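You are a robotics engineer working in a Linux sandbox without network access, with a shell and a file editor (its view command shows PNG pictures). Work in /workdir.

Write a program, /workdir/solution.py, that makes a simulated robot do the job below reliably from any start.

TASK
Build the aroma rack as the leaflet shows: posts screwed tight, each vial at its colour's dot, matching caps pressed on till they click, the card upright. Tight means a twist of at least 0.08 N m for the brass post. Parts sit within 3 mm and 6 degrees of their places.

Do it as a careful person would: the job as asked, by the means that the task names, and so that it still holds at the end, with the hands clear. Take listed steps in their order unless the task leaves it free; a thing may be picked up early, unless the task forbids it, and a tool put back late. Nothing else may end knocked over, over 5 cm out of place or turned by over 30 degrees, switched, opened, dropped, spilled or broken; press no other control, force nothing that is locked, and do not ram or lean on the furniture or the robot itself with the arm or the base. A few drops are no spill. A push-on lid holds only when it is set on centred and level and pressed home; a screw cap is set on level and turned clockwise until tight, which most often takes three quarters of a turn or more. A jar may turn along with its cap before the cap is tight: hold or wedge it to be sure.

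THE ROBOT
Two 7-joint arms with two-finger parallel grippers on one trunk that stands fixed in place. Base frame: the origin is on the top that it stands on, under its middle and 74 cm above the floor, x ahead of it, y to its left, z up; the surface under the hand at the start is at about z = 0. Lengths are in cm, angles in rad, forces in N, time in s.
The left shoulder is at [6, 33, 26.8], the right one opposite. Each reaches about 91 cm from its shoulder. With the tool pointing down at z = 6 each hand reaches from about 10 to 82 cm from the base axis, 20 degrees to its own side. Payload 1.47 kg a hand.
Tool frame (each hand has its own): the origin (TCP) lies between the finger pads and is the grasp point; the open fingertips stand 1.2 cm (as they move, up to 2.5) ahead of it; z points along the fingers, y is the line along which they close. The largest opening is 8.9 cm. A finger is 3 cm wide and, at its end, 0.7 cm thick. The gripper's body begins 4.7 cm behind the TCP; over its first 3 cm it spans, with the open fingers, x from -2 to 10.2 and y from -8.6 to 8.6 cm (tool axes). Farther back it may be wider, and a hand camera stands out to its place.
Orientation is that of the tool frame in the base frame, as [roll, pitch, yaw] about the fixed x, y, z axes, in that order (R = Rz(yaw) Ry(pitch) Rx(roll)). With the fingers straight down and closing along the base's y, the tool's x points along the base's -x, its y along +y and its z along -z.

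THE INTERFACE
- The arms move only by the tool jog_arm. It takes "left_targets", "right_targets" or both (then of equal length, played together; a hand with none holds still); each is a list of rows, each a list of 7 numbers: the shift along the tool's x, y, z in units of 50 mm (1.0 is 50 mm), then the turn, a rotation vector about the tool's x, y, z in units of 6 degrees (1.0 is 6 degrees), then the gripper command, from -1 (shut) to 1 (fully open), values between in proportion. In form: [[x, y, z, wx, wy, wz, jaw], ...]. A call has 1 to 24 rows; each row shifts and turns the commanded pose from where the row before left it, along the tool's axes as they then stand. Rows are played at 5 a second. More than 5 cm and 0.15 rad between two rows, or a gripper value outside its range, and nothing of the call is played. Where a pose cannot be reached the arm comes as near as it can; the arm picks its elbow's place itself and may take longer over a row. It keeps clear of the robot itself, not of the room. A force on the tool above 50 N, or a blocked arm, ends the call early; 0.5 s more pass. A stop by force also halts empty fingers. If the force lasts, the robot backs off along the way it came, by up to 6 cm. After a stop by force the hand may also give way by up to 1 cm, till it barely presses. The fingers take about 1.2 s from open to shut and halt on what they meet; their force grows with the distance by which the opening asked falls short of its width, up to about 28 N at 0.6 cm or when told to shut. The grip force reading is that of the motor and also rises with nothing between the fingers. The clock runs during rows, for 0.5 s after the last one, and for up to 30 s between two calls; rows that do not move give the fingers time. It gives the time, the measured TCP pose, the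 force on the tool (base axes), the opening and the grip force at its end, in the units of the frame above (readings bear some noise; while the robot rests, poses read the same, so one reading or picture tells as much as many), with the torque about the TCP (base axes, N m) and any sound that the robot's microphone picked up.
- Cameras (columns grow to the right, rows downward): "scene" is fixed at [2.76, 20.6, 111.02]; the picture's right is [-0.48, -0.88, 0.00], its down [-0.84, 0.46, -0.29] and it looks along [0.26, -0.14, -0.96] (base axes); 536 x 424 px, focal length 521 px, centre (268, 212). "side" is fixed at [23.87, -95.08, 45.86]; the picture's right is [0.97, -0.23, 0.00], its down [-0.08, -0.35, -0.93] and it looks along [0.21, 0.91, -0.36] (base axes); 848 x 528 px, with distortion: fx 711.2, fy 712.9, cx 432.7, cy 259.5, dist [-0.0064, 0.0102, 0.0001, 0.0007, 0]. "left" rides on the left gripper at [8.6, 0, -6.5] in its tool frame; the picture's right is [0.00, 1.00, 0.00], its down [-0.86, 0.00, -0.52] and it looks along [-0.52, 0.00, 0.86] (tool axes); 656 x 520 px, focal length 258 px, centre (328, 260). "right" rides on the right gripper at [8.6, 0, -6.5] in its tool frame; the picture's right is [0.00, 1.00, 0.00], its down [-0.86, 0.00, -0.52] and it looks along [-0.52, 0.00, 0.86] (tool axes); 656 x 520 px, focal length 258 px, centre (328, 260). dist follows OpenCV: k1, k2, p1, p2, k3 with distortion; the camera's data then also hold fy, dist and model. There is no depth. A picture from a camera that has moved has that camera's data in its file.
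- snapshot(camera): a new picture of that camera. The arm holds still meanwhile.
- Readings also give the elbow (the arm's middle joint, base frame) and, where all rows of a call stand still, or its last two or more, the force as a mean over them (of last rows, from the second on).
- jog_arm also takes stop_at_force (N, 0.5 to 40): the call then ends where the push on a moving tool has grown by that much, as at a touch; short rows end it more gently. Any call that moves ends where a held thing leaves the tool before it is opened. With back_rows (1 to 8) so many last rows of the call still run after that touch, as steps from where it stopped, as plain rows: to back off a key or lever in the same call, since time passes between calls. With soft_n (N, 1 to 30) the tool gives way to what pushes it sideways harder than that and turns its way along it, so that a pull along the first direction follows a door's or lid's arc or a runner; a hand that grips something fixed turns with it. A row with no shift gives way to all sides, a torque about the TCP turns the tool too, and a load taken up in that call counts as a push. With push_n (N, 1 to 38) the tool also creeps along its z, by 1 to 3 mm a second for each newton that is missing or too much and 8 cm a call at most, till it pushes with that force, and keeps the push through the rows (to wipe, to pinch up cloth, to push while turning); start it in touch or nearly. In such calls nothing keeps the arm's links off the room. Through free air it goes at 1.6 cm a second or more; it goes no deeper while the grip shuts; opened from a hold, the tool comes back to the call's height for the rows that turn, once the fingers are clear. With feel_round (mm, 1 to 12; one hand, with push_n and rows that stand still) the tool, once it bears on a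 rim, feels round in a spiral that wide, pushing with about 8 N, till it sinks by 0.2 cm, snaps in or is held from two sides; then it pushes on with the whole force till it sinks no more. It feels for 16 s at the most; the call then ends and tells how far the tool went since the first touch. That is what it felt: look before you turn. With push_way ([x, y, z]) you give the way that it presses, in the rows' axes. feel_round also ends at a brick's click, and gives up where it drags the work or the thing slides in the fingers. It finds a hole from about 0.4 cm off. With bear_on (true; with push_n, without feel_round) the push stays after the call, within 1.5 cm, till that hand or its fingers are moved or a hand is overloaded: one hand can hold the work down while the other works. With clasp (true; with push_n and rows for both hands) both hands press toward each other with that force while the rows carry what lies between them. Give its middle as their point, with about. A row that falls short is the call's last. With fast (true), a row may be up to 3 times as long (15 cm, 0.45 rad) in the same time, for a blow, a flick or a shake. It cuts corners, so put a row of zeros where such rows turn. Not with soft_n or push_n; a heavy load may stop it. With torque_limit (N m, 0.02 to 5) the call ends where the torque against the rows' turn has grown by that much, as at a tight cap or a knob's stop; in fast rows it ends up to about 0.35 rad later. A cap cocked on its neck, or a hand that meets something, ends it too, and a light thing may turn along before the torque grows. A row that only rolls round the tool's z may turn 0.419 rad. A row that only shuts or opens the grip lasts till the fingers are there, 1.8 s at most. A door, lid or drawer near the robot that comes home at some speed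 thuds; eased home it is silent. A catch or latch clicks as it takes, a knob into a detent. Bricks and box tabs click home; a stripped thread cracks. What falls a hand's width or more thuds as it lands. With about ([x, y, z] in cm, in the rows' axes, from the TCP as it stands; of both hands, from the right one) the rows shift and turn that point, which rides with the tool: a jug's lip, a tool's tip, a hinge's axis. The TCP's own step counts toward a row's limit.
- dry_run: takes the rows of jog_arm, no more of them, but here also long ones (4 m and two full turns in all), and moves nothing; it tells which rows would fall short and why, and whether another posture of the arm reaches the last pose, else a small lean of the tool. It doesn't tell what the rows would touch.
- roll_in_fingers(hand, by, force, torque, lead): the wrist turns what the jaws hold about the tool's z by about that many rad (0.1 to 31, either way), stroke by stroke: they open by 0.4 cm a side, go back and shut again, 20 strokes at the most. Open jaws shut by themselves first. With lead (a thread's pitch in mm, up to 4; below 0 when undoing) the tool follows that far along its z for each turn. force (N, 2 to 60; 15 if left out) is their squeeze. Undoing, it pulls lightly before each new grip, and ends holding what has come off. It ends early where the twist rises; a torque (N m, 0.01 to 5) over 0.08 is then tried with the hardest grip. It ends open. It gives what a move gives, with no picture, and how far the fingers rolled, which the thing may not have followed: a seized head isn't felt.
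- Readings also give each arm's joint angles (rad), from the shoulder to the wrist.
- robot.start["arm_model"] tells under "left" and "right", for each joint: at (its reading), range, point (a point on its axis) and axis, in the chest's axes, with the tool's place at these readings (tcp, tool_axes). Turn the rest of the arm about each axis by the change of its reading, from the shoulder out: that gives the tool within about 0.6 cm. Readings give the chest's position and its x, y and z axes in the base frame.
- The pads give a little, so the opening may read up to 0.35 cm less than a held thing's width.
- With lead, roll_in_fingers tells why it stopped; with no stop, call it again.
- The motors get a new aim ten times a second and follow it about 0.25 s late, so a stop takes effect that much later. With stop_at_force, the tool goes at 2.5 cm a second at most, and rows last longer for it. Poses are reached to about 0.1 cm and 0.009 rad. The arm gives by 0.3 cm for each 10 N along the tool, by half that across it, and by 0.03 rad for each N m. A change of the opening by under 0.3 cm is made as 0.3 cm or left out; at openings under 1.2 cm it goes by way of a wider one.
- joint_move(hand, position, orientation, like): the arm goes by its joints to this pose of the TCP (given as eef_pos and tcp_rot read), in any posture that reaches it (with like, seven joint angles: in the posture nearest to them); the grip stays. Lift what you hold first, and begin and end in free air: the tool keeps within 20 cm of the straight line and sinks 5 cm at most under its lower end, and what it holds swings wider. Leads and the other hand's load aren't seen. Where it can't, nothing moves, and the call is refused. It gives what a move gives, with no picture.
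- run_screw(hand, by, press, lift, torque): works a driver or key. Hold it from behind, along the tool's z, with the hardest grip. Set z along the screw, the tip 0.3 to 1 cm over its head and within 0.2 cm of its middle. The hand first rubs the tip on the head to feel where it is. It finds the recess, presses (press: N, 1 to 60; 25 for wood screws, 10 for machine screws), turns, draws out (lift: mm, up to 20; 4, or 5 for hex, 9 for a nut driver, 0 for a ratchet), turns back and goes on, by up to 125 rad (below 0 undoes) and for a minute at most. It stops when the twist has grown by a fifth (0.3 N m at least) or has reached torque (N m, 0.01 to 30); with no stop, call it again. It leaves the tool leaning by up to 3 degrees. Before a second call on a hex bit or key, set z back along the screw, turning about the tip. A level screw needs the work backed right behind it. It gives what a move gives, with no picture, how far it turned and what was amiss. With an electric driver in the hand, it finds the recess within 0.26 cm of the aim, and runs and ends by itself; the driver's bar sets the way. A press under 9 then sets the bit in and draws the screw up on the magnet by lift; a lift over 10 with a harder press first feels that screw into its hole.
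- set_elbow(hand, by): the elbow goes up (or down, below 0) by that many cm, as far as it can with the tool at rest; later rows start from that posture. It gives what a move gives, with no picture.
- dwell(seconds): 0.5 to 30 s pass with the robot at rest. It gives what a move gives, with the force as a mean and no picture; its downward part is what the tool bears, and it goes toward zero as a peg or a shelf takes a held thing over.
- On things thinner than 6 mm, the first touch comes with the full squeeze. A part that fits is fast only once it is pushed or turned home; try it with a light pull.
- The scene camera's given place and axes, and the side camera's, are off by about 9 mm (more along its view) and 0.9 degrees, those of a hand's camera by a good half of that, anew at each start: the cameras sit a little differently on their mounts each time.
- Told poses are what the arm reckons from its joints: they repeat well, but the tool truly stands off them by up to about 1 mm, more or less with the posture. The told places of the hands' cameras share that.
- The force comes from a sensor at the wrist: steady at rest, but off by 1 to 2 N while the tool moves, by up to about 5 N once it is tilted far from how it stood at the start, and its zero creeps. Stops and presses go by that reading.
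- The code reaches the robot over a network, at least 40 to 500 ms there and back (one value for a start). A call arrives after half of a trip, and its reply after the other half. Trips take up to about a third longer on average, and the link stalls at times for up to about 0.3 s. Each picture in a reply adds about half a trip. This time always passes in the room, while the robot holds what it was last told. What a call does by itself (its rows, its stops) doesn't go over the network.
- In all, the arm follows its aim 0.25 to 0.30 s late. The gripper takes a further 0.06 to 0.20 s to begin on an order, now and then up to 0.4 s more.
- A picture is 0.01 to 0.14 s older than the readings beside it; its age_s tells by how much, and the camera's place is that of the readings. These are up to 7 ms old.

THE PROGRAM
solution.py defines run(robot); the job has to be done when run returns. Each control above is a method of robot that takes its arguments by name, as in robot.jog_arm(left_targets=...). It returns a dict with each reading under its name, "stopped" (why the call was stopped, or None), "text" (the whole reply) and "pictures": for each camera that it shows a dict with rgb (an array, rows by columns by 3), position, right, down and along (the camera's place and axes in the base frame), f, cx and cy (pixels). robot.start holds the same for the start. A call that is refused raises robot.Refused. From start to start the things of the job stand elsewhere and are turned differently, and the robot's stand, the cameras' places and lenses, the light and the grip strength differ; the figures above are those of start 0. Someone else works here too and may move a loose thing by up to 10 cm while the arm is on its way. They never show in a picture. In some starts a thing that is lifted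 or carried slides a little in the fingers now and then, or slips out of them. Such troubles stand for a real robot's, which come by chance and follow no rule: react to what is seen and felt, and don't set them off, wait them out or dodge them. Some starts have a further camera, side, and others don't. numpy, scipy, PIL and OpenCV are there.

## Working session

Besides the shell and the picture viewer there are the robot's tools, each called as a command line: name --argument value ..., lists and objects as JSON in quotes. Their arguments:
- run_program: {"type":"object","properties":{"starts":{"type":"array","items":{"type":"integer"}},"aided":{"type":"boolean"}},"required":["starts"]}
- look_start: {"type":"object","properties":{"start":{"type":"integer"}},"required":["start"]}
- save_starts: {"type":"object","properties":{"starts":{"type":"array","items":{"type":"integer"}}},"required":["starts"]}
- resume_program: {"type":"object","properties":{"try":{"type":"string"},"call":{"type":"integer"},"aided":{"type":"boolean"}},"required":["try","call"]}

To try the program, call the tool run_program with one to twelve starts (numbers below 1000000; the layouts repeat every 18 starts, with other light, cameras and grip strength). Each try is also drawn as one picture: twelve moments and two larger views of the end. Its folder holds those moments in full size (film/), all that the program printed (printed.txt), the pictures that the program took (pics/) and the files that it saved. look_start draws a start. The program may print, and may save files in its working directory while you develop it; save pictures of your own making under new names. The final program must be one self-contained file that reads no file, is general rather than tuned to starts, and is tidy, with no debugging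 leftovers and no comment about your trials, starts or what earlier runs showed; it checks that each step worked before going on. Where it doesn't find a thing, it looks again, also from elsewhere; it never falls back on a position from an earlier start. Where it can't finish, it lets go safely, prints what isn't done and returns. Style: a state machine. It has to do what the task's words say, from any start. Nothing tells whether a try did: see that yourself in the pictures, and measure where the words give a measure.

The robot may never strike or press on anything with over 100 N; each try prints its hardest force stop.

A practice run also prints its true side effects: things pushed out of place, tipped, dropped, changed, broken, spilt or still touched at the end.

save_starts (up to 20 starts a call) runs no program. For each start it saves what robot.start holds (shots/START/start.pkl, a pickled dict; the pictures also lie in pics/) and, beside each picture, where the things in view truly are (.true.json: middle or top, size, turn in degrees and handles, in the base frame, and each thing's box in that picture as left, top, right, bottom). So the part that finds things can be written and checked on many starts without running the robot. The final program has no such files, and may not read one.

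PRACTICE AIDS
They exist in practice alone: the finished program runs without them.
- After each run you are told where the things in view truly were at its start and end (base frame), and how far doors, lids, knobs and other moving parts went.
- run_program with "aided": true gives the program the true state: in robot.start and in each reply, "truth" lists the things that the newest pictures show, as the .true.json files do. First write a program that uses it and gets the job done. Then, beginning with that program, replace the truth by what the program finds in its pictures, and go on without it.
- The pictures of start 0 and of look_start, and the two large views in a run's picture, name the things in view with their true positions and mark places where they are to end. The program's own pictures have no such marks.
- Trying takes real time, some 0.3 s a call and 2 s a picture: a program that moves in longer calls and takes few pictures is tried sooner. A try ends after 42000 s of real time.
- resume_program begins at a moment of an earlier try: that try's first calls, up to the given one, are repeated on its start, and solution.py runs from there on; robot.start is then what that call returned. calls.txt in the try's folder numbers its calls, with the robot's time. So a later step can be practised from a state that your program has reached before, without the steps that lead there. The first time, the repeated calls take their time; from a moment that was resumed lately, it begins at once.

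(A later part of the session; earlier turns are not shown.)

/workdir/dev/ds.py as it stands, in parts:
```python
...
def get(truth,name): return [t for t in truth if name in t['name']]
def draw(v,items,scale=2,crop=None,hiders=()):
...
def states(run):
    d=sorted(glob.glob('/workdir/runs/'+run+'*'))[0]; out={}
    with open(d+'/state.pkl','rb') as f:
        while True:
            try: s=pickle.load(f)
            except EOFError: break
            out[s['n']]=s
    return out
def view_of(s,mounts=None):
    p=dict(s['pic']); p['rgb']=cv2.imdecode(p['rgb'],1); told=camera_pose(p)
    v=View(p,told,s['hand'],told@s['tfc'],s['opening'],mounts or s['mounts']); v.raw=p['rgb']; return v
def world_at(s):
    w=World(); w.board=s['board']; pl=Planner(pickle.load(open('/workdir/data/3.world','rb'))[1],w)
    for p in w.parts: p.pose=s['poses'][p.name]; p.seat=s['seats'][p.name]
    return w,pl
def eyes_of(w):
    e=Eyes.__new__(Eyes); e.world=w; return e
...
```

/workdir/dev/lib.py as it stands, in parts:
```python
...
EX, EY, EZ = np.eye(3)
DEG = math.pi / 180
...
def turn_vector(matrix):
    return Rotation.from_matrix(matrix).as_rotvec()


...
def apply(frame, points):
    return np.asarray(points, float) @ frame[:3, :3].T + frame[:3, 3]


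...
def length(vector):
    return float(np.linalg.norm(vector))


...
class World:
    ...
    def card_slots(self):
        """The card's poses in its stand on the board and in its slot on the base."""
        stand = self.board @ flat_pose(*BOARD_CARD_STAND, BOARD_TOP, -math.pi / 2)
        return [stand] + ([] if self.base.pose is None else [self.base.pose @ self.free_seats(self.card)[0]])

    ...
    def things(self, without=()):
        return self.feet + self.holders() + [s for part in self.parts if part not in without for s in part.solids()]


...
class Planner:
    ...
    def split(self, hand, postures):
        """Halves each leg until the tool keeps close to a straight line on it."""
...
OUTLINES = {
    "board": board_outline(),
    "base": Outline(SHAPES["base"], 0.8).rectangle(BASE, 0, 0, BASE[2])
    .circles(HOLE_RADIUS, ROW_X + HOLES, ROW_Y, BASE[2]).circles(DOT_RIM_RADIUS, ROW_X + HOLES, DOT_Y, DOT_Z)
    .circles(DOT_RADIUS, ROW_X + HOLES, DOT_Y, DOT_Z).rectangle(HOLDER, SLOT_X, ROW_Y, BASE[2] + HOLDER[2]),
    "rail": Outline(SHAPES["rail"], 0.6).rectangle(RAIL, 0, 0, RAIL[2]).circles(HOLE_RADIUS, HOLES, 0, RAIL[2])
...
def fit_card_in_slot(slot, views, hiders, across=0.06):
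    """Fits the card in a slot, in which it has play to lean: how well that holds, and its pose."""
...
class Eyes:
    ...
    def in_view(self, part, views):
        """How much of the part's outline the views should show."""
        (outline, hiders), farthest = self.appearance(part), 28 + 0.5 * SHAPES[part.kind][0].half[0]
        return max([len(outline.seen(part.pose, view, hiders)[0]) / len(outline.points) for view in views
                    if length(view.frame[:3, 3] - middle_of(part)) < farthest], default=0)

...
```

```bash
cd /workdir; cat src/z_job.py; cat dev/p15.py dev/build.sh dev/note.py dev/tail.py dev/ed.py dev/ds.py dev/t75.py
```

```text
# ---------------------------------------------------------------------------------------------
# The job as a state machine
# ---------------------------------------------------------------------------------------------

TRIES_PER_PART, RECOVERIES = 16, 30


class Job:
    """Each state is a method that gives the next one; a trouble in any of them leads to recover."""

    def __init__(self, robot):
        self.world = World()
        self.body = Body(robot, Planner(robot.start, self.world))
        self.eyes = Eyes(self.body)
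        self.hands = Hands(self.body, self.eyes)
        self.fitter = Fitter(self.hands)
        self.part = self.seat = self.carry = self.trouble = self.failed = None
        self.tries, self.hemmed_in = Counter(), []

    def run(self):
        state = self.survey
        while state is not None:
            try:
                state = state()
            except Trouble as trouble:
                note("TROUBLE", state.__name__, trouble)
                self.trouble, self.failed = trouble, state
                state = self.stop if isinstance(trouble, Hopeless) else self.recover

    def survey(self):
        """Finds the board and the base, calibrates the cameras on the base, then finds all parts."""
        world, eyes = self.world, self.eyes
        world.board, views = None, eyes.survey("right")
        world.board = guess = find_board(views) if views else None
        views += eyes.survey("left")
        world.board = find_board(views) if views else None
        if world.board is None:
            raise Trouble("the work board is not to be seen")
        if guess is None or gap(guess, world.board)[0] > 3:
            views += eyes.survey("left")
        world.place(world.base, find_base(views, world, TopView()))
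        if world.base.pose is None:
            raise Trouble("the base is not to be seen")
        eyes.calibrate(views)
        world.board = fit(OUTLINES["board"], world.board, views, doubt_of(0.5, 1e-3, 1e-4, 0.01), WIDE)
        world.dots = dot_colours(world.base.pose, views)
        if world.dots is None:
            raise Trouble("the dots on the base cannot be read")
        for parts in ([world.rail], [world.card], world.vials, world.caps, world.posts):
            eyes.detect(parts, views, fallen=parts is world.posts)
        return self.choose

    def choose(self):
        """Goes on with the first part in the leaflet's order that is not in its place.

        A post across the board's edge would roll away at the least nudge, so it is made safe first.
        """
        world = self.world
        todo = [part for part in world.parts if not part.done]
        unsure = [part for part in world.parts if part.seat is None and (part.pose is None or part.doubted)]
        if not todo and not unsure:
            return self.inspect
        perched = [part for part in todo if part not in unsure + self.hemmed_in and world.is_perched(part)]
        alike = perched or [part for part in todo if part.kind == todo[0].kind]
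        self.part = unsure[0] if unsure else min(alike, key=self.hemmed_in.count)
        self.tries[self.part] += 1
        if self.tries[self.part] > TRIES_PER_PART:
            raise Hopeless(f"the {self.part.name} could not be fitted")
        return self.locate if unsure else self.plan

    def locate(self):
        part = self.part
        if part.pose is None or not self.eyes.study(part):
            self.eyes.seek(part)
        part.doubted = False
        return self.choose

    def plan(self):
        part, grips = self.part, self.hands.grips
        if is_fallen(part) and not self.eyes.study(part):
            return self.choose
        if part is self.world.base:
            self.seat, self.carry = None, grips.base_carry()
            if self.carry is None:
                part.done = True
                return self.choose
        elif self.world.seat_under(part) is not None:
            self.seat = self.world.seat_under(part)
            self.carry = grips.carry(part, [(0.0, part.pose)], SEAT_GRIPS[part.kind])
            if self.carry is None:
                raise Hopeless(f"the {part.name} cannot be reached in its seat")
            return self.revisit
        else:
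            self.seat, self.carry = grips.next_carry(part, self.world.free_seats(part))
            if self.carry is None:
                self.hemmed_in.append(part)
                return self.push if self.hemmed_in.count(part) > 1 else self.choose
        note("PLAN", part.name, "seat" if self.seat is not None else self.carry.place.frame[:3, 2:].T, self.carry.hand,
             self.carry.cost, self.carry.grip.cost, self.carry.pick.cost, self.carry.pick.rise)
        return self.take

    def push(self):
        """Slides a part that the fingers cannot get around into the open."""
        self.carry = self.hands.grips.push(self.part)
        if self.carry is None:
            raise Hopeless(f"the {self.part.name} cannot be gripped")
        note("PUSH", self.part.name, self.carry.hand, self.carry.cost, (self.carry.place.frame - self.part.pose)[:3, 3])
        self.hands.push(self.part, self.carry)
        self.hands.grips.shun(self.part, self.carry, self.carry.pick)
        return self.choose

    def take(self):
        self.hands.approach(self.part, self.carry)
        self.hands.lift()
        return self.set_down if self.seat is None else self.insert

    def revisit(self):
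        """Goes back to a part that stands in its seat but is not yet as it should be."""
        note("REVISIT", self.part.name)
        self.hands.approach(self.part, self.carry)
        return self.fastening()

    def fastening(self):
        states = {"post": self.screw, "cap": self.press, "card": self.steady}
        return self.let_go if self.hands.is_by_edges else states.get(self.part.kind, self.let_go)

    def set_down(self):
        self.hands.set_down(self.carry.place, self.carry.place.frame)
        self.part.done = self.part is self.world.base
        return self.choose

    def insert(self):
        self.fitter.insert(self.seat)
        return self.fastening()

    def screw(self):
        if not self.fitter.screw(self.seat):
            raise Lost(self.part, "does not get tight")
        return self.verify

    def press(self):
        if not self.fitter.press():
            raise Lost(self.part, "does not click")
        return self.verify

    def steady(self):
        self.fitter.steady(self.seat)
        return self.verify

    def let_go(self):
        self.hands.release(self.world.base.pose @ self.seat)
        return self.verify

    def verify(self):
        """Looks whether the part has stayed in its seat, now that the fingers are off it."""
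        part, hand = self.part, self.hands.hand
        self.body.back_off(hand)
        views = [self.eyes.snap(hand)]
        self.fitter.sight(self.seat, views[0])
        if not self.fitter.is_seated(part, self.seat, views):
            raise Lost(part, "has not stayed in its seat")
        if part.kind == "card" and self.tries[part] < 12 and abs(self.fitter.lean(self.seat, views)) > 2 * UPRIGHT:
            raise Lost(part, "leans in its slot")
        part.seat, part.done = self.seat, True
        self.world.set_base(self.world.base.pose)
        return self.choose

    def recover(self):
        """Gets the hand out of the way, with a held part put back where it came from."""
        if self.world.dots is None:
            self.tries["survey"] += 1
            return self.survey if self.tries["survey"] < 3 else self.stop
        if isinstance(self.trouble, Lost):
            self.trouble.part.doubted = True
        if self.failed in (self.take, self.revisit, self.push):
            self.hands.grips.shun(self.part, self.carry, self.carry.pick)
        elif self.failed in (self.set_down, self.insert) and self.hands.is_holding:
            self.hands.grips.shun(self.part, self.carry, self.carry.place)
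            self.world.base.doubted |= self.failed == self.insert
        self.tries["recover"] += 1
        if self.tries["recover"] > RECOVERIES:
            return self.stop
        if self.hands.is_holding:
            return self.put_aside if self.failed == self.put_back else self.put_back
        self.hands.withdraw()
        return self.choose

    def put_back(self):
        self.hands.put_back()
        return self.choose

    def put_aside(self):
        self.hands.put_aside()
        self.hands.withdraw()
        return self.choose

    def inspect(self):
        """Looks the finished rack over from both sides."""
        world, eyes, views = self.world, self.eyes, []
        for x in (-10, 6):
            views += eyes.look_at(apply(world.base.pose, (x, 0, 9)), views, world.parts, distances=(19, 24))
        if not views or not eyes.confirm(world.base, views, SURE / 2):
            raise Lost(world.base, "is not at its place")
        loose = [part for part in [world.rail, *world.caps, world.card]
                 if eyes.in_view(part, views) > 0.45 and not self.fitter.is_seated(part, part.seat, views)]
        for part in loose:
            part.unseat()
        if loose:
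            raise Lost(loose[0], "is no longer in its seat")
        return self.stop

    def stop(self):
        """Lets go of what is held, takes the hands clear and tells what is not done."""
        hands = self.hands
        steps = [lambda: hands.is_holding and hands.put_back(), lambda: hands.is_holding and hands.put_aside(),
                 hands.withdraw, lambda: self.body.park("left"), lambda: self.body.park("right")]
        for step in steps:
            try:
                step()
            except Trouble as trouble:
                print(f"While stopping: {trouble}.")
        missing = [part.name for part in self.world.parts if not part.done]
        print(f"Not done ({self.trouble}): {', '.join(missing)}." if missing else "The aroma rack is built.")


def run(robot):
    Job(robot).run()

def drop_card(job, rng):
    w, body, hands, part = job.world, job.body, job.hands, job.world.card
    grips = hands.grips
    carry = grips.carry(part, [(0.0, part.pose)], SEAT_GRIPS['card'])
    part.seat, part.done = None, False
    hands.approach(part, carry); hands.lift(); hand = carry.hand
    stand, slot = w.card_slots()
    for _ in range(30):
        share = rng.choice([0.0, rng.uniform(0, 0.25), rng.uniform(0, 1), rng.uniform(0, 1)])
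        flip = flat_pose(0, 0, 0, math.pi * rng.integers(2))
        frame = flat_pose(*((1 - share) * stand + share * slot)[:3, 3] + (*rng.normal(0, 0.2 + 6 * min(share, 1 - share), 2), 0), heading(stand[:3, 0]) + share * rng.uniform(-1.5, 1.5)) @ flip
        frame = shifted(frame, EZ * (rng.uniform(4.2, 6.5) if share == 0 else rng.uniform(6, 10)))
        while grips.room_for(part, frame[None], 3.0)[0] < 2.6 and frame[2, 3] < 25: frame = shifted(frame, EZ)
        ways = grips.open_ways(part, [(0.0, frame)], carry.grip)
        if not ways: continue
        way = grips.best_way(hand, [x._replace(rise=0.1) for x in ways], carry.grip.opening)
        if way.cost < np.inf: break
    else:
        hands.put_back(); return
    body.reach(hand, way.tool, way.posture)
    body.jaw[hand] = 1.6
    toward = unit((slot - frame)[:3, 3] * (1, 1, 0)) if share else 0
    body.load[hand] = None
    part.last, part.pose = middle_of(part, frame), None
    body.move(hand, shifted(body.aim[hand], 4 * toward + 2.5 * EZ), speed=10, settle=3)
    body.rest(2.0)
    note('DROP', f'{share:.2f}', frame[:3, 3], [(t['centre'], t['yaw'], t['tilt'], t['foot_top_z']) for t in body.robot._r.snapshot(camera='scene').get('truth', []) if 'card' in t['name']])

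def run(robot):
    job = Job(Spy(robot)); TRUTH['eyes'] = job.eyes
    job.run(); note('END')
    job.survey = job.choose; w = job.world
    rng = np.random.default_rng(int(abs(w.board[0, 3]) * 1e4))
    for trial in range(7):
        if not all(p.done for p in w.parts): break
        job.tries.clear(); job.hemmed_in.clear(); job.hands.grips.avoid.clear(); job.hands.grips.failures.clear()
        try:
            drop_card(job, rng)
        except Trouble as trouble:
            note('HARNESS', trouble); job.part, job.trouble, job.failed = w.card, trouble, None; w.card.doubted = True; job.survey = job.recover
        job.run(); note('END', w.card.done); job.survey = job.choose
#!/bin/bash
# build.sh dev | final | file
cd /workdir; cat src/[a-z]_*.py dev/note.py > dev/lib.py
if [ "$1" = final ]; then python dev/strip.py; elif [ "$1" = dev ]; then cat dev/lib.py dev/tail.py > solution.py; else cat dev/lib.py $1 > solution.py; fi
python -c "import ast;ast.parse(open('solution.py').read())"

import pickle, os, sys
np.set_printoptions(precision=2, suppress=True, linewidth=200)
TRUTH = {}
NAMES = dict(zip(COLOURS, ('cherry', 'lemon', 'mint', 'violet', 'pepper')))
class Spy:
    def __init__(self, robot):
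        self._r = robot; self.start = robot.start; self.Refused = robot.Refused; self.n = 0; self.t = 0; self.pics = 0
        TRUTH['spy'] = self
    def __getattr__(self, name):
        f = getattr(self._r, name)
        def g(**k):
            self.n += 1; self.pics += name == 'snapshot'
            try: r = f(**k)
            except self.Refused as e:
                if name == 'joint_move':
                    b = TRUTH['eyes'].body
                    note('REFUSED', k['hand'], 'from', b.posture(k['hand']), 'like', np.array(k['like']), 'at', np.array(k['position']), 'other', b.posture(OTHER[k['hand']]), b.opening(k['hand']))
                raise
            self.t = r.get('t', self.t)
            if r.get('truth'): TRUTH['now'] = r['truth']
            if name == 'snapshot' and 'eyes' in TRUTH:
                e = TRUTH['eyes']; h = k['camera']; p = dict(r['pictures'][h]); p['rgb'] = cv2.imencode('.png', np.asarray(p['rgb']))[1]
                with open('state.pkl', 'ab') as f_:
                    pickle.dump(dict(n=self.pics, hand=h, pic=p, mounts=dict(e.mounts), tfc=e.tool_from_camera[h], opening=e.body.opening(h), board=e.world.board,
                        poses={q.name: q.pose for q in e.world.parts}, seats={q.name: q.seat for q in e.world.parts}, truth=r.get('truth'), load=e.body.load[h] and (e.body.load[h][0].name, e.body.load[h][1]),
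                        q={x: e.body.posture(x) for x in HANDS}), f_)
            return r
        return g
def note(*a, part=None, frame=None):
    extra = ''
    if part is not None and 'now' in TRUTH:
        name = {'vial': NAMES.get(part.colour), 'cap': part.colour}.get(part.kind, part.kind)
        c = middle_of(part, frame)
        ts = [t for t in TRUTH['now'] if name in t['name']]
        if ts:
            t = min(ts, key=lambda t: length(c - t['centre'])); extra = f"| err {c - t['centre']} tilt {t['tilt']} est {tilt(frame)/DEG:.1f}"
            if a[0] == 'in hand':
                b = TRUTH['eyes'].body; h = [h for h in HANDS if b.load[h]][0]; extra += f" true in hand {apply(inverse(b.tool(h)), t['centre'])}"
    s = TRUTH.get('spy')
    if s is None: return
    with open('log.txt', 'a') as f_:
        print(' '.join(str(y) for y in [f'[{s.n} {s.t:.0f}s p{s.pics}]', *[f'{x:.2f}' if isinstance(x, (float, np.floating)) else x for x in a], extra]).replace('\n', ''), file=f_)

def sound(body):
    known = ('left_', 'right_', 'chest', 't:')
    return ' | '.join(l for l in body.reading['text'].splitlines() if not l.startswith(known) and not l.startswith('stopped in row'))

def run(robot):
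    job = Job(Spy(robot)); TRUTH['eyes'] = job.eyes
    job.run(); note('END')
def sub(p,a,b,n=1):
    p='/workdir/src/'+p+'.py'; s=open(p).read(); assert a in s,(p,a); open(p,'w').write(s.replace(a,b,n))
def cut(p,a,z,b):
    """replace from a up to (not including) z"""
    p='/workdir/src/'+p+'.py'; s=open(p).read(); i=s.index(a); j=s.index(z,i+1) if z else len(s); open(p,'w').write(s[:i]+b+s[j:])
import sys,pickle,time; sys.path.insert(0,'/workdir/dev')
from lib import *
from viz import tile
np.set_printoptions(precision=2,suppress=True,linewidth=220)
ALL=list(range(18))+[108,115]
def load(s):
    d=pickle.load(open(f'/workdir/data/{s}.pkl','rb')); mounts={h:np.eye(4) for h in HANDS}; views=[]
    for l in d['log']:
        p=dict(l['pic']); p['rgb']=cv2.imdecode(p['rgb'],1)
        v=View(p,camera_pose(p),l['cam'],l['tool'],l['opening'],mounts); v.tag=l['tag']; v.raw=p['rgb']; views.append(v)
    return views,d['truth'],d['start']
def get(truth,name): return [t for t in truth if name in t['name']]
def draw(v,items,scale=2,crop=None,hiders=()):
    im=cv2.resize(np.ascontiguousarray(v.raw[:,:,::-1]),None,fx=scale,fy=scale,interpolation=cv2.INTER_CUBIC)
    allp=[]
    for o,f in items:
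        P,T=o.seen(f,v,hiders)
        for u in v.project(P):
            allp.append(u); cv2.circle(im,tuple(np.round(((u+0.5)*scale-0.5)*16).astype(int)),14,(0,255,0),-1,cv2.LINE_AA,4)
    if crop is not None:
        c=(v.project(np.array(crop[0],float))+0.5)*scale
        im=cv2.getRectSubPix(im,(crop[1],crop[1] if len(crop)<3 else crop[2]),tuple(map(float,np.round(c))))
    return im
def vortho(v,frame,xr,yr,res=0.02,grid=1):
    import viz
    return viz.ortho(v.raw,frame[:3,3],frame[:3,0],frame[:3,1],xr,yr,res,grid,pr=v.project)
def loadcal(s):
    views,truth,start=load(s); m,F=pickle.load(open(f'/workdir/data/{s}.cal','rb')); views[0].mounts.update(m)
    w=World(); b=get(truth,'board')[0]; w.board=flat_pose(*b['centre'][:2],0,(b['yaw']+90)*DEG); w.base.pose=F
    return views,truth,w,start
import glob
def states(run):
    d=sorted(glob.glob('/workdir/runs/'+run+'*'))[0]; out={}
    with open(d+'/state.pkl','rb') as f:
        while True:
            try: s=pickle.load(f)
            except EOFError: break
            out[s['n']]=s
    return out
def view_of(s,mounts=None):
    p=dict(s['pic']); p['rgb']=cv2.imdecode(p['rgb'],1); told=camera_pose(p)
    v=View(p,told,s['hand'],told@s['tfc'],s['opening'],mounts or s['mounts']); v.raw=p['rgb']; return v
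def world_at(s):
    w=World(); w.board=s['board']; pl=Planner(pickle.load(open('/workdir/data/3.world','rb'))[1],w)
    for p in w.parts: p.pose=s['poses'][p.name]; p.seat=s['seats'][p.name]
    return w,pl
def eyes_of(w):
    e=Eyes.__new__(Eyes); e.world=w; return e
def tname(p): return {'vial': NAMES.get(p.colour), 'cap': p.colour}.get(p.kind, p.kind)
def terr(p,truth):
    ts=[t for t in truth if tname(p) in t['name']]
    if p.pose is None or not ts: return None
    c=middle_of(p); t=min(ts,key=lambda t:length(c-t['centre'])); return c-t['centre'],tilt(p.pose)/DEG-t['tilt']
from ds import *
for run,ps in (('049_start480',(162,163)),('049_start482',(406,407)),('049_start482',(419,420)),('049_start469',(243,244)),('049_start478',(194,195))):
    S=states(run); w,pl=world_at(S[ps[-1]]); V=[view_of(S[p]) for p in ps]; t=[t for p in ps for t in get(S[p]['truth'],'card')]
    w.card.pose=None; c=np.array(t[0]['centre']) if t else None
    f=find_card(V,w,patch_around(c,20)) if t else None
    print(run,ps,t[:1],None if f is None else (middle_of(w.card,f),f[:3,1],f[:3,2]))
```

```bash
cd /workdir; cmp solution.py data/final_047.py; ls runs | tail -20; cat dev/tro.sh dev/bycall.py; cd dev; time python t75.py
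```

```text
045_start458
045_start460
045_start462
045_start464
045_start466
045_start467
046_start454
047_start454
047_start469
047_start471
047_start473
047_start475
047_start477
048_start469
049_start469
049_start470
049_start478
049_start480
049_start482
049_start484
#!/bin/bash
for d in /workdir/runs/$1*; do echo "== $(basename $d)"; grep -aE "TROUBLE|doubt|visit|touched|REVISIT|PUSH|detect|guided|lowered \(\([^0]|lowered.*0\.[12]\)" $d/log.txt | grep -v "has slipped" | sed -e 's/np.float64//g; s/; the commanded.*//; s/was stopped: stopped[^:]*:/:/; s/  */ /g' | cut -c1-130 | head -${2:-14}; done
import cv2,glob,numpy as np,sys
d=glob.glob('/workdir/runs/'+sys.argv[1]+'*')[0]
f=sorted(glob.glob(d+'/pics/*.png'),key=lambda x:int(x.split('/')[-1].split('_')[0])); f=[x for x in f if not x.split('/')[-1].startswith('000')]
snaps=[int(l.split()[0]) for l in open(d+'/calls.txt') if 'snapshot' in l]
ims=[]
for a in sys.argv[2:]:
    im=cv2.imread(f[snaps.index(int(a))]); cv2.putText(im,a,(5,20),0,0.7,(0,0,255),2); ims.append(im)
n=2 if len(ims) in (2,4) else 3 if len(ims)>1 else 1
while len(ims)%n: ims.append(ims[0]*0)
cv2.imwrite('/workdir/v/a.png',np.vstack([np.hstack(ims[i:i+n]) for i in range(0,len(ims),n)])); print(len(f),len(snaps))
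049_start480 (162, 163) [{'name': 'key card', 'centre': [20.9, -23.1, 7.6], 'size': [7.0, 0.3, 9.0], 'yaw': 89.0, 'tilt': 1, 'foot_top_z': [3.1, 12.1]}] (array([ 16.3 , -21.89,   0.56]), array([0.06, 0.24, 0.97]), array([-0.97,  0.25,  0.  ]))
049_start482 (406, 407) [{'name': 'key card', 'centre': [33.6, -21.4, 5.4], 'size': [7.0, 0.3, 9.0], 'yaw': 108.0, 'tilt': 1, 'foot_top_z': [0.9, 9.9]}] None
049_start482 (419, 420) [{'name': 'key card', 'centre': [33.6, -21.4, 5.4], 'size': [7.0, 0.3, 9.0], 'yaw': 108.0, 'tilt': 1, 'foot_top_z': [0.9, 9.9]}] None
049_start469 (243, 244) [{'name': 'key card', 'centre': [31.9, -1.0, 5.1], 'size': [7.0, 0.3, 9.0], 'yaw': 99.0, 'tilt': 23, 'foot_top_z': [0.9, 9.3]}] None
049_start478 (194, 195) [{'name': 'key card', 'centre': [27.5, -4.8, 3.7], 'size': [7.0, 0.3, 9.0], 'yaw': -20.0, 'tilt': 90, 'foot_top_z': [0.9, 6.6]}] (array([27.75, -4.83,  4.01]), array([ 0.62, -0.22,  0.76]), array([ 0.34,  0.94, -0.  ]))
real	0m9.234s
user	0m8.561s
sys	0m0.638s
```

```bash
cd /workdir/dev; cat > t76.py <<'E'
from ds import *
ims=[]
for run,ps in (('049_start480',(162,163)),('049_start482',(406,407,419,420)),('049_start469',(243,244)),('049_start478',(194,195))):
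    S=states(run); t=[t for p in ps for t in get(S[p]['truth'],'card')][0]
    for p in ps:
        v=view_of(S[p]); im=draw(v,[],2,(t['centre'],360)); cv2.putText(im,f'{run[-3:]} p{p}',(5,20),0,0.6,(0,0,255),2); ims.append(im)
while len(ims)%4: ims.append(ims[0]*0)
cv2.imwrite('/workdir/v/a.png',np.vstack([np.hstack(ims[i:i+4]) for i in range(0,len(ims),4)]))
E
python t76.py; for d in /workdir/runs/049*; do echo == $d; grep -aE "DROP|END" $d/log.txt | cut -c1-150; done
```

```text
== /workdir/runs/049_start469
[632 1258s p179] END 
[647 1286s p183] DROP 0.99 [26.06 15.29 10.18] [([20.7, 20.0, 3.1], 43.0, 110, [0.9, 5.2])] 
[707 1390s p200] END True 
[722 1418s p204] DROP 0.00 [ 38.4  -26.56   6.75] [([43.5, -26.8, 1.4], 90.0, 102, [0.3, 2.4])] 
[791 1522s p222] END True 
[806 1550s p226] DROP 0.03 [ 38.14 -26.29   9.94] [([32.9, -26.0, 1.0], 88.0, 90, [0.9, 1.2])] 
[850 1620s p238] END True 
[865 1645s p242] DROP 0.61 [33.01 -1.26 10.06] [([31.9, -1.0, 5.1], 99.0, 23, [0.9, 9.3])] 
[916 1751s p256] END False 
== /workdir/runs/049_start470
[532 1182s p152] END 
[548 1213s p156] DROP 0.00 [ 40.17 -25.78   6.02] [([35.4, -25.7, 1.7], -90.0, 98, [0.9, 2.4])] 
[910 1810s p255] END False 
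== /workdir/runs/049_start478
[592 1309s p171] END 
[608 1342s p175] DROP 0.00 [ 40.22 -25.65   7.27] [([40.2, -25.7, 5.4], 91.0, 0, [0.9, 9.9])] 
[661 1432s p189] END True 
[677 1464s p193] DROP 0.86 [ 25.44 -12.47  10.88] [([27.5, -4.8, 3.7], -20.0, 90, [0.9, 6.6])] 
[808 1801s p216] END False 
== /workdir/runs/049_start480
[576 1194s p157] END 
[592 1228s p161] DROP 0.92 [ 21.1  -23.46  10.55] [([20.9, -23.1, 7.6], 89.0, 1, [3.1, 12.1])] 
[599 1243s p163] END False 
== /workdir/runs/049_start482
[608 1379s p171] END 
[624 1411s p175] DROP 0.18 [ 38.27 -23.91   9.38] [([40.5, -24.2, 2.1], -86.0, 104, [0.9, 3.3])] 
[700 1536s p196] END True 
[716 1568s p200] DROP 0.01 [ 39.44 -26.65   8.58] [([39.0, -26.0, 5.4], 91.0, 2, [0.9, 9.9])] 
[1123 2162s p306] END True 
[1138 2196s p310] DROP 0.31 [ 32.77 -22.23  11.28] [([27.9, -20.4, 1.0], -111.0, 90, [0.9, 1.2])] 
[1219 2331s p332] END True 
[1234 2363s p336] DROP 0.00 [ 39.29 -26.66   6.82] [([39.4, -26.9, 5.4], 90.0, 2, [0.9, 9.9])] 
[1276 2439s p348] END True 
[1292 2472s p352] DROP 0.00 [ 39.67 -26.77   5.23] [([39.6, -26.5, 6.6], 91.0, 0, [2.1, 11.1])] 
[1411 2681s p384] END True 
[1426 2711s p388] DROP 0.56 [ 26.62 -14.79   8.21] [([23.7, -15.8, 3.1], -68.0, 70, [0.9, 5.2])] 
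[1473 2795s p401] END True 
[1488 2829s p405] DROP 0.35 [ 33.73 -21.29   8.46] [([33.6, -21.4, 5.4], 108.0, 1, [0.9, 9.9])] 
[1537 2935s p420] END False 
== /workdir/runs/049_start484
[581 1225s p165] END 
[595 1253s p169] DROP 0.08 [ 45.43 -20.57   8.11] [([49.5, -21.4, 1.5], -90.0, 102, [0.4, 2.6])] 
[676 1390s p190] END True 
[690 1419s p194] DROP 0.00 [ 45.14 -20.82   6.92] [([49.6, -20.9, 1.5], 89.0, 102, [0.4, 2.5])] 
[861 1683s p236] END True 
[875 1713s p240] DROP 0.00 [ 45.04 -21.13   6.26] [([49.5, -21.1, 1.5], -91.0, 102, [0.4, 2.6])] 
[961 1865s p264] END True 
[975 1894s p268] DROP 0.15 [ 43.07 -17.89   9.03] [([37.9, -17.7, 1.0], 92.0, 90, [0.9, 1.2])] 
[1020 1975s p280] END True 
[1034 2002s p284] DROP 0.00 [ 45.12 -20.65   7.05] [([49.6, -20.7, 1.5], -91.0, 102, [0.4, 2.5])] 
[1111 2133s p305] END True 
[1126 2160s p309] DROP 0.96 [37.6  -6.72 11.09] [([42.3, -3.7, 2.5], -60.0, 107, [0.9, 4.1])] 
[1278 2402s p348] END True 
[1292 2432s p352] DROP 0.07 [ 44.71 -20.77  10.47] [([37.7, -20.4, 1.0], 100.0, 90, [0.9, 1.2])] 
[1395 2595s p378] END True 
```

View /workdir/v/a.png

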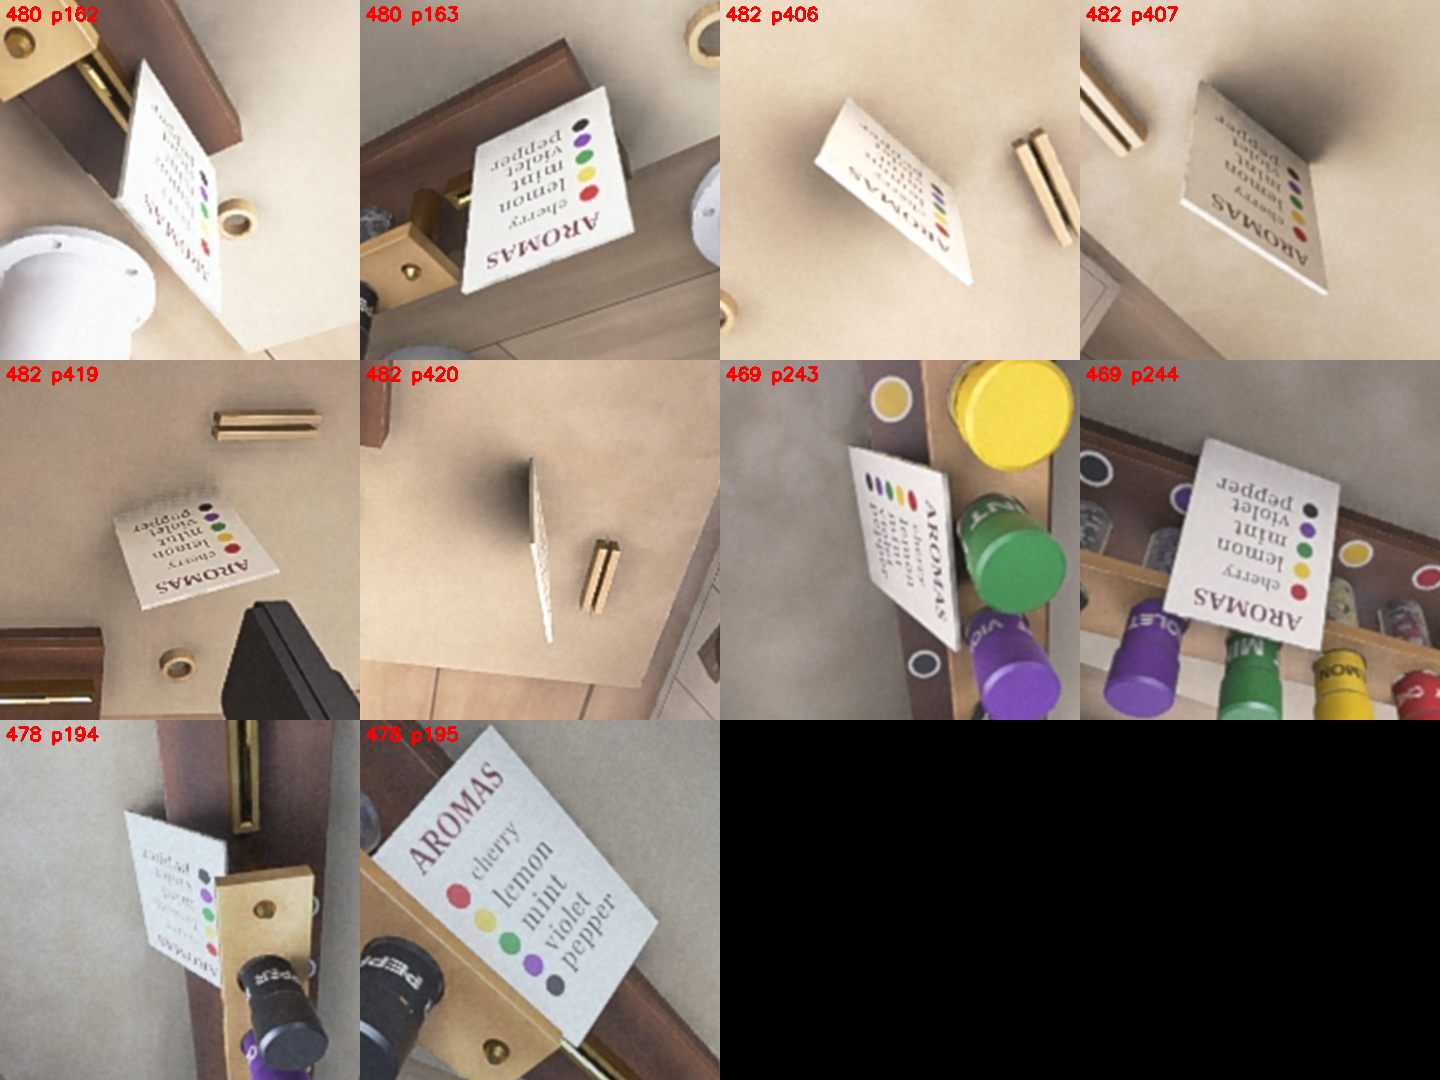

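```bash
cd /workdir/dev; ./build.sh dev; cp ../data/final_047.py ../solution.py; cat > t77.py <<'E'
from ds import *
import lib
plain,dotted=OUTLINES['card'],OUTLINES['dotted card']
R={}
for d in sorted(glob.glob('/workdir/runs/044*')+glob.glob('/workdir/runs/047*')+glob.glob('/workdir/runs/049*')):
    run=d.split('/')[-1]
    try: S=states(run)
    except Exception: continue
    for n,s in S.items():
        t=get(s['truth'] or [],'card'); f=s['poses']['card']
        if not t or f is None or s['board'] is None or (s['load'] and s['load'][0]=='card') or s['poses']['base'] is None: continue
        t=t[0]
        if t['tilt']>8: continue
        w,_=world_at(s); c=np.array(t['centre'])
        for k,slot in enumerate(w.card_slots()):
            if length(apply(slot,4.5*EZ)-c)>0.6: continue
            v=view_of(s)
            if eyes_of(w).in_view(w.card,[v])<0.3: continue
            row=[]
            for o in (plain,dotted):
                OUTLINES['card']=o
                sc,fr=fit_card_in_slot(slot,[v],w.things([w.card]),0.03 if k else 0.06)
                row+= [sc,*(slot[:3,:3].T@(apply(fr,4.5*EZ)-c))[:2],abs(turn_vector(slot[:3,:3].T@fr[:3,:3])[0]/DEG)-t['tilt']]
            OUTLINES['card']=plain
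            R.setdefault(k,[]).append(row)
for k,r in R.items():
    r=np.array(r); print(k,len(r)); print('mean',r.mean(0)); print('std',r.std(0)); print('p5',np.percentile(r,5,0)); print('p95',np.percentile(r,95,0)); print('min',r.min(0)); print('max',r.max(0))
E
time python t77.py
```

```text
0 245
mean [0.65 0.06 0.02 0.35 0.68 0.05 0.01 0.36]
std [0.11 0.09 0.09 0.53 0.11 0.08 0.08 0.56]
p5 [ 0.48 -0.06 -0.12  0.01  0.52 -0.07 -0.12  0.02]
p95 [0.81 0.23 0.14 0.93 0.83 0.19 0.13 1.06]
min [ 0.37 -0.12 -0.22 -0.76  0.31 -0.19 -0.23 -0.33]
max [0.9  0.49 0.47 6.06 0.91 0.48 0.48 5.98]
1 233
mean [ 0.74  0.03  0.03  0.07  0.74  0.04  0.02 -0.01]
std [0.11 0.09 0.07 0.54 0.12 0.09 0.09 0.82]
p5 [ 0.59 -0.08 -0.09 -0.69  0.54 -0.07 -0.1  -1.46]
p95 [0.94 0.24 0.15 0.79 0.93 0.18 0.15 0.83]
min [ 0.37 -0.26 -0.22 -3.78  0.38 -0.27 -0.58 -4.01]
max [0.97 0.31 0.33 2.69 0.97 0.43 0.34 4.7 ]
real	2m3.521s
user	1m59.745s
sys	0m3.095s
```

```bash
cd /workdir/dev; grep -aE " p(20[0-9]|21[0-9]|22[0-9])\]" ../runs/049_start482/log.txt | cut -c1-200 | head -50; grep -aE " p(35[2-9]|36[0-9]|37[0-9])\]" ../runs/049_start482/log.txt | cut -c1-200 | head -40
```

```text
[713 1561s p200] in hand 0.90 [-0.   -0.    0.01] [ 0.01 -0.04 -0.  ] 0.25 | err [ 0.02 -0.08  0.17] tilt 0 est 0.4 true in hand [-0.1   0.06  3.56]
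[716 1568s p200] DROP 0.01 [ 39.44 -26.65   8.58] [([39.0, -26.0, 5.4], 91.0, 2, [0.9, 9.9])] 
[722 1577s p202] PLAN card seat right 0.97 0.00 0.48 6.00 
[727 1589s p203] confirm card 0.60 [-0.07  0.22 -0.03] | err [ 0.18 -0.89  0.01] tilt 2 est 0.3
[730 1595s p204] confirm card 0.54 [ 0.02 -0.09 -0.  ] | err [ 0.05 -0.98  0.  ] tilt 2 est 2.2
[732 1599s p204] grip 0.28 24.50 [ 1.49 -0.09 -0.05] 
[733 1599s p205] in hand 0.54 [ 0.02 -0.09  0.  ] [ 0.62  0.02 -0.12] 0.28 | err [-0.02 -1.   -0.1 ] tilt 1 est 1.6 true in hand [0.97 0.02 3.45]
[736 1603s p206] in hand 0.57 [ 0.   -0.01  0.02] [ 0.12  0.02 -0.  ] 0.25 | err [-0.01 -1.01 -0.15] tilt 0 est 0.9 true in hand [ 1.   -0.01  3.42]
[739 1606s p207] in hand 0.58 [ 0.   -0.01  0.02] [0.11 0.02 0.01] 0.25 | err [-0.04 -0.93 -0.14] tilt 0 est 0.3 true in hand [ 0.9  -0.01  3.4 ]
[739 1606s p207] confirm base 0.82 [ 0.06 -0.01  0.  ] | err [ 0.08 -0.03 -0.49] tilt 0 est 0.3
[740 1614s p207] gauged -0.29 right joints allow a turn about the tool's z of: [4.363, -3.316] 
[743 1617s p208] in hand 0.63 [ 0.   -0.01  0.01] [ 0.1   0.02 -0.02] 0.25 | err [-0.02 -0.95  0.17] tilt 1 est 0.3 true in hand [ 0.9  -0.02  3.44]
[743 1617s p208] confirm base 0.51 [-0.01  0.02 -0.  ] | err [ 0.07 -0.01 -0.49] tilt 0 est 0.3
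[745 1621s p208] lowered (0.0, 0.0) [0.03 0.03 1.18] [-0.9 -0.3  0.1] right joints allow a turn about the tool's z of: [4.538, -3.316] 
[746 1621s p209] in hand 0.65 [ 0.   -0.01  0.01] [ 0.07  0.01 -0.  ] 0.25 | err [-0.01 -0.99  0.1 ] tilt 1 est 0.4 true in hand [ 0.96 -0.01  3.41]
[749 1626s p209] lowered (0.1, 0.0) [ 0.02 -0.04  1.2 ] [-0.7 -1.1  0.5] right joints allow a turn about the tool's z of: [4.538, -3.316] 
[750 1626s p210] in hand 0.68 [ 0.   -0.01  0.01] [ 0.06  0.01 -0.  ] 0.25 | err [-0.03 -0.96  0.13] tilt 1 est 0.5 true in hand [ 0.94 -0.01  3.43]
[753 1630s p210] lowered (-0.1, 0.0) [-0.01  0.06  1.16] [-0.7  0.   0.6] right joints allow a turn about the tool's z of: [4.538, -3.316] 
[754 1630s p211] in hand 0.68 [ 0.   -0.01  0.01] [ 0.06  0.01 -0.  ] 0.25 | err [-0.04 -0.93  0.11] tilt 0 est 0.1 true in hand [ 0.94 -0.01  3.4 ]
[757 1635s p211] lowered (0.0, 0.1) [-0.01  0.01  1.13] [-0.7 -0.1  0.5] right joints allow a turn about the tool's z of: [4.538, -3.316] 
[758 1635s p212] in hand 0.68 [ 0.   -0.    0.01] [0.03 0.   0.01] 0.25 | err [ 0.06 -0.93  0.1 ] tilt 1 est 0.6 true in hand [ 0.89 -0.08  3.39]
[761 1640s p212] lowered (-0.0, -0.1) [-0.01  0.02  1.15] [-0.9 -0.2  0.7] right joints allow a turn about the tool's z of: [4.538, -3.316] 
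[762 1640s p213] in hand 0.67 [ 0.   -0.    0.01] [0.03 0.   0.01] 0.25 | err [-0.   -0.99  0.09] tilt 0 est 0.2 true in hand [0.97 0.   3.42]
[765 1645s p213] lowered (0.2, 0.0) [ 0.   -0.14  1.14] [-0.4 -0.8  0. ] right joints allow a turn about the tool's z of: [4.538, -3.316] 
[766 1645s p214] in hand 0.64 [-0.   -0.    0.02] [ 0.05 -0.    0.  ] 0.25 | err [-0.03 -0.93  0.04] tilt 0 est 0.3 true in hand [0.95 0.   3.42]
[769 1650s p214] lowered (-0.2, 0.0) [-0.01  0.15  1.09] [-0.6 -0.2  0.4] right joints allow a turn about the tool's z of: [4.538, -3.316] 
[770 1650s p215] in hand 0.66 [ 0.   -0.    0.01] [0.05 0.01 0.  ] 0.25 | err [ 0.04 -0.96  0.04] tilt 0 est 0.3 true in hand [ 0.95 -0.09  3.39]
[773 1654s p215] lowered (0.0, 0.2) [-0.01 -0.02  1.08] [-0.6  0.   0.3] right joints allow a turn about the tool's z of: [4.538, -3.316] 
[774 1654s p216] in hand 0.63 [ 0.   -0.    0.01] [0.04 0.   0.  ] 0.25 | err [-0.06 -0.91  0.05] tilt 0 est 0.4 true in hand [0.91 0.02 3.39]
[777 1659s p216] lowered (-0.0, -0.2) [0.01 0.   1.07] [-0.5 -0.1  0.1] right joints allow a turn about the tool's z of: [4.538, -3.316] 
[778 1659s p217] in hand 0.63 [ 0.   -0.    0.01] [0.02 0.   0.02] 0.25 | err [-0.01 -0.92 -0.  ] tilt 0 est 0.4 true in hand [ 0.9  -0.01  3.39]
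[781 1664s p217] lowered (0.14, 0.14) [ 0.   -0.06  1.08] [-0.6 -0.1  0.6] right joints allow a turn about the tool's z of: [4.538, -3.316] 
[782 1664s p218] in hand 0.64 [ 0.   -0.    0.01] [ 0.03  0.   -0.  ] 0.25 | err [ 0.02 -0.93 -0.01] tilt 0 est 0.4 true in hand [ 0.91 -0.04  3.41]
[785 1669s p218] lowered (-0.14, -0.14) [-0.02  0.    1.03] [-0.6 -0.2  0.5] right joints allow a turn about the tool's z of: [4.538, -3.316] 
[786 1669s p219] in hand 0.67 [ 0.   -0.    0.01] [ 0.02  0.   -0.  ] 0.25 | err [ 0.04 -0.93 -0.  ] tilt 0 est 0.1 true in hand [ 0.93 -0.06  3.37]
[789 1674s p219] lowered (-0.14, 0.14) [-0.02  0.03  1.03] [-0.5  0.1  0.4] right joints allow a turn about the tool's z of: [4.538, -3.316] 
[790 1674s p220] in hand 0.68 [ 0. -0.  0.] [ 0.03  0.01 -0.01] 0.25 | err [-0.03 -0.93 -0.01] tilt 0 est 0.6 true in hand [ 0.91 -0.02  3.38]
[793 1678s p220] lowered (0.14, -0.14) [ 0.03 -0.07  1.03] [-0.4 -0.5  0. ] right joints allow a turn about the tool's z of: [4.538, -3.316] 
[794 1678s p221] in hand 0.63 [ 0. -0. -0.] [ 0.01  0.01 -0.  ] 0.25 | err [ 0.04 -0.92 -0.  ] tilt 0 est 0.1 true in hand [ 0.93 -0.09  3.38]
[797 1683s p221] lowered (0.3, 0.0) [-0.06 -0.22  1.05] [-0.6 -0.5  0.5] right joints allow a turn about the tool's z of: [4.538, -3.316] 
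[798 1683s p222] in hand 0.65 [ 0. -0.  0.] [ 0.01  0.01 -0.01] 0.25 | err [-0.01 -0.93 -0.  ] tilt 0 est 0.4 true in hand [ 0.93 -0.04  3.39]
[801 1688s p222] lowered (-0.3, 0.0) [-0.02  0.09  0.99] [-0.6  0.  -0.1] right joints allow a turn about the tool's z of: [4.538, -3.316] 
[802 1688s p223] in hand 0.71 [ 0. -0.  0.] [ 0.02  0.01 -0.02] 0.25 | err [-0.01 -0.9  -0.05] tilt 0 est 0.4 true in hand [0.9  0.01 3.35]
[805 1693s p223] lowered (0.0, 0.3) [0.02 0.01 1.03] [-0.7 -0.3  0.6] right joints allow a turn about the tool's z of: [4.538, -3.316] 
[806 1693s p224] in hand 0.55 [0. 0. 0.] [0.   0.   0.01] 0.25 | err [-0.05 -0.86 -0.02] tilt 0 est 0.3 true in hand [ 0.87 -0.02  3.39]
[809 1698s p224] lowered (-0.0, -0.3) [ 0.03 -0.03  1.04] [-0.7 -0.3  0.5] right joints allow a turn about the tool's z of: [4.538, -3.316] 
[810 1698s p225] in hand 0.61 [0. 0. 0.] [-0.   -0.    0.01] 0.25 | err [ 0.   -0.97 -0.02] tilt 0 est 0.5 true in hand [ 0.95 -0.03  3.39]
[811 1700s p225] TROUBLE insert the card does not go down to its place 
[815 1706s p226] in hand 0.65 [-0.    0.    0.01] [-0.02 -0.   -0.04] 0.25 | err [-0.05 -0.95 -0.08] tilt 2 est 2.3 true in hand [0.92 0.01 3.34]
[817 1710s p226] lowered (0.0, 0.0) [0.05 0.07 1.12] [-0.4  0.   0.3] right joints allow a turn about the tool's z of: [5.236, -1.745] 
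[1289 2465s p352] in hand 0.89 [-0.01  0.    0.02] [-0.01 -0.06  0.  ] 0.25 | err [ 0.   -0.09  0.14] tilt 0 est 0.0 true in hand [-0.07  0.01  3.57]
[1292 2472s p352] DROP 0.00 [ 39.67 -26.77   5.23] [([39.6, -26.5, 6.6], 91.0, 0, [2.1, 11.1])] 
[1298 2481s p354] PLAN card seat right 0.83 0.00 0.35 6.00 
[1303 2492s p355] confirm card 0.67 [-0.14 -0.33 -0.  ] | err [-0.11 -0.26 -1.19] tilt 0 est 1.6
[1306 2498s p356] confirm card 0.58 [ 0.08 -0.22 -0.  ] | err [-0.06 -0.49 -1.19] tilt 0 est 1.1
[1308 2502s p356] grip 0.25 24.60 [ 0.15 -0.12 -0.4 ] 
[1309 2502s p357] in hand 0.69 [-0.   -0.06  0.  ] [ 0.24  0.01 -0.05] 0.25 | err [ 0.02 -0.5  -1.18] tilt 2 est 1.4 true in hand [ 0.47 -0.06  2.31]
[1312 2506s p358] in hand 0.65 [-0.    0.   -0.01] [-0.   -0.    0.01] 0.25 | err [ 0.04 -0.51 -1.15] tilt 2 est 1.4 true in hand [ 0.48 -0.04  2.35]
[1315 2510s p359] in hand 0.70 [-0.   -0.01 -0.01] [ 0.09 -0.   -0.  ] 0.25 | err [ 0.04 -0.44 -1.17] tilt 0 est 0.1 true in hand [0.38 0.   2.28]
[1315 2510s p359] confirm base 0.87 [ 0.05 -0.02 -0.  ] | err [ 0.06  0.02 -0.5 ] tilt 0 est 0.2
[1316 2517s p359] TROUBLE insert the card does not touch down 
[1320 2523s p360] in hand 0.62 [-0.   -0.01 -0.01] [ 0.1  -0.   -0.03] 0.25 | err [ 0.02 -0.55 -1.21] tilt 1 est 0.8 true in hand [ 0.53 -0.02  2.24]
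[1322 2529s p360] lowered (0.0, 0.0) [ 0.07 -0.04  0.02] [0.2 0.  0. ] right joints allow a turn about the tool's z of: [4.538, -1.745] 
[1325 2532s p361] confirm card 0.37 [-0.2  -0.03  0.  ] | err [-4.96 -0.12  3.41] tilt 78 est 2.5
[1325 2532s p361] TROUBLE put_back the card did not stay where it was set 
[1331 2544s p363] confirm base 0.70 [ 0.05 -0.01 -0.  ] | err [ 0.12  0.   -0.5 ] tilt 0 est 0.2
[1337 2555s p365] confirm card 0.21 [-0.22 -0.07  0.  ] | err [-4.98 -0.15  3.41] tilt 78 est 2.5
[1337 2555s p365] PLAN card [[ -0.71   0.71   0.  ] [ 36.92 -20.13   1.06]] left 0.86 0.20 0.39 6.00 
[1342 2568s p366] confirm card 0.94 [-0.02  0.11 -0.06] | err [0.01 0.03 0.03] tilt 78 est 77.2
[1345 2574s p367] confirm card 0.93 [0.   0.01 0.01] | err [0.02 0.04 0.03] tilt 78 est 77.3
[1348 2578s p367] grip 7.00 27.60 [-1.07  0.73  0.23] 
[1349 2578s p368] in hand 0.85 [-0.01 -0.04 -0.01] [ 0.07  0.35 -0.03] 7.00 | err [0.04 0.12 0.07] tilt 78 est 77.7 true in hand [-2.1  -0.11  1.55]
[1352 2582s p369] in hand 0.85 [-0.01 -0.   -0.05] [ 0.01  0.36 -0.01] 7.00 | err [-0.01 -0.    0.12] tilt 78 est 78.0 true in hand [-2.17 -0.01  1.49]
[1355 2588s p370] in hand 0.66 [-0.   -0.   -0.02] [0.01 0.17 0.01] 7.00 | err [0.07 0.02 0.13] tilt 90 est 90.8 true in hand [-2.17  0.11  1.59]
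[1357 2593s p370] lowered (0.0, 0.0) [0.06 0.   0.25] [-1.2  0.7  0.1] left joints allow a turn about the tool's z of: [3.84, -3.316] 
[1360 2596s p371] confirm card 0.82 [ 0.01 -0.02 -0.01] | err [0.03 0.02 0.05] tilt 90 est 90.0
[1360 2596s p371] PLAN card seat right 2.12 0.00 0.39 6.00 
[1366 2609s p372] confirm card 0.91 [ 0.04 -0.07  0.  ] | err [ 0.07 -0.05  0.05] tilt 90 est 90.0
[1369 2615s p373] confirm card 0.85 [ 0.01 -0.03  0.  ] | err [ 0.08 -0.08  0.05] tilt 90 est 90.0
[1371 2619s p373] grip 7.00 27.60 [-0.81  0.53  2.17] 
[1372 2619s p374] in hand 0.81 [-0.09 -0.13 -0.06] [ 0.18  0.04 -0.09] 7.00 | err [ 0.05 -0.05  0.07] tilt 90 est 90.1 true in hand [1.35 0.03 3.46]
[1375 2622s p375] in hand 0.91 [ 0.02 -0.   -0.05] [ 0.02 -0.16 -0.01] 7.00 | err [-0.   -0.06  0.1 ] tilt 90 est 90.3 true in hand [ 1.41 -0.06  3.44]
[1378 2628s p376] in hand 0.90 [-0.02  0.   -0.02] [-0.02  0.05  0.02] 7.00 | err [ 0.15 -0.05  0.07] tilt 0 est 0.2 true in hand [ 1.35 -0.02  3.48]
[1379 2635s p376] gauged -0.02 right joints allow a turn about the tool's z of: [2.793, -3.316] 
[1382 2639s p377] in hand 0.84 [0.01 0.   0.  ] [-0.02  0.01  0.01] 7.00 | err [ 0.11 -0.07  0.08] tilt 0 est 0.4 true in hand [ 1.36 -0.04  3.48]
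[1382 2639s p377] confirm base 0.64 [ 0.08  0.01 -0.01] | err [ 0.2   0.02 -0.51] tilt 0 est 0.2
[1384 2643s p377] lowered (0.0, 0.0) [-0.03  0.02  1.13] [-0.4  1.  -1.7] right joints allow a turn about the tool's z of: [2.793, -3.316] 
[1385 2643s p378] in hand 0.87 [-0.    0.    0.01] [-0.01 -0.09  0.01] 7.00 | err [ 0.11 -0.05  0.16] tilt 0 est 0.4 true in hand [ 1.44 -0.03  3.51]
[1388 2648s p378] lowered (0.1, 0.0) [-0.05  0.06  1.09] [-0.5  0.4 -1.4] right joints allow a turn about the tool's z of: [2.793, -3.316] 
[1389 2648s p379] in hand 0.87 [-0.   -0.    0.01] [-0.   -0.07 -0.  ] 7.00 | err [ 0.09 -0.1   0.12] tilt 1 est 0.4 true in hand [ 1.43 -0.08  3.46]
```

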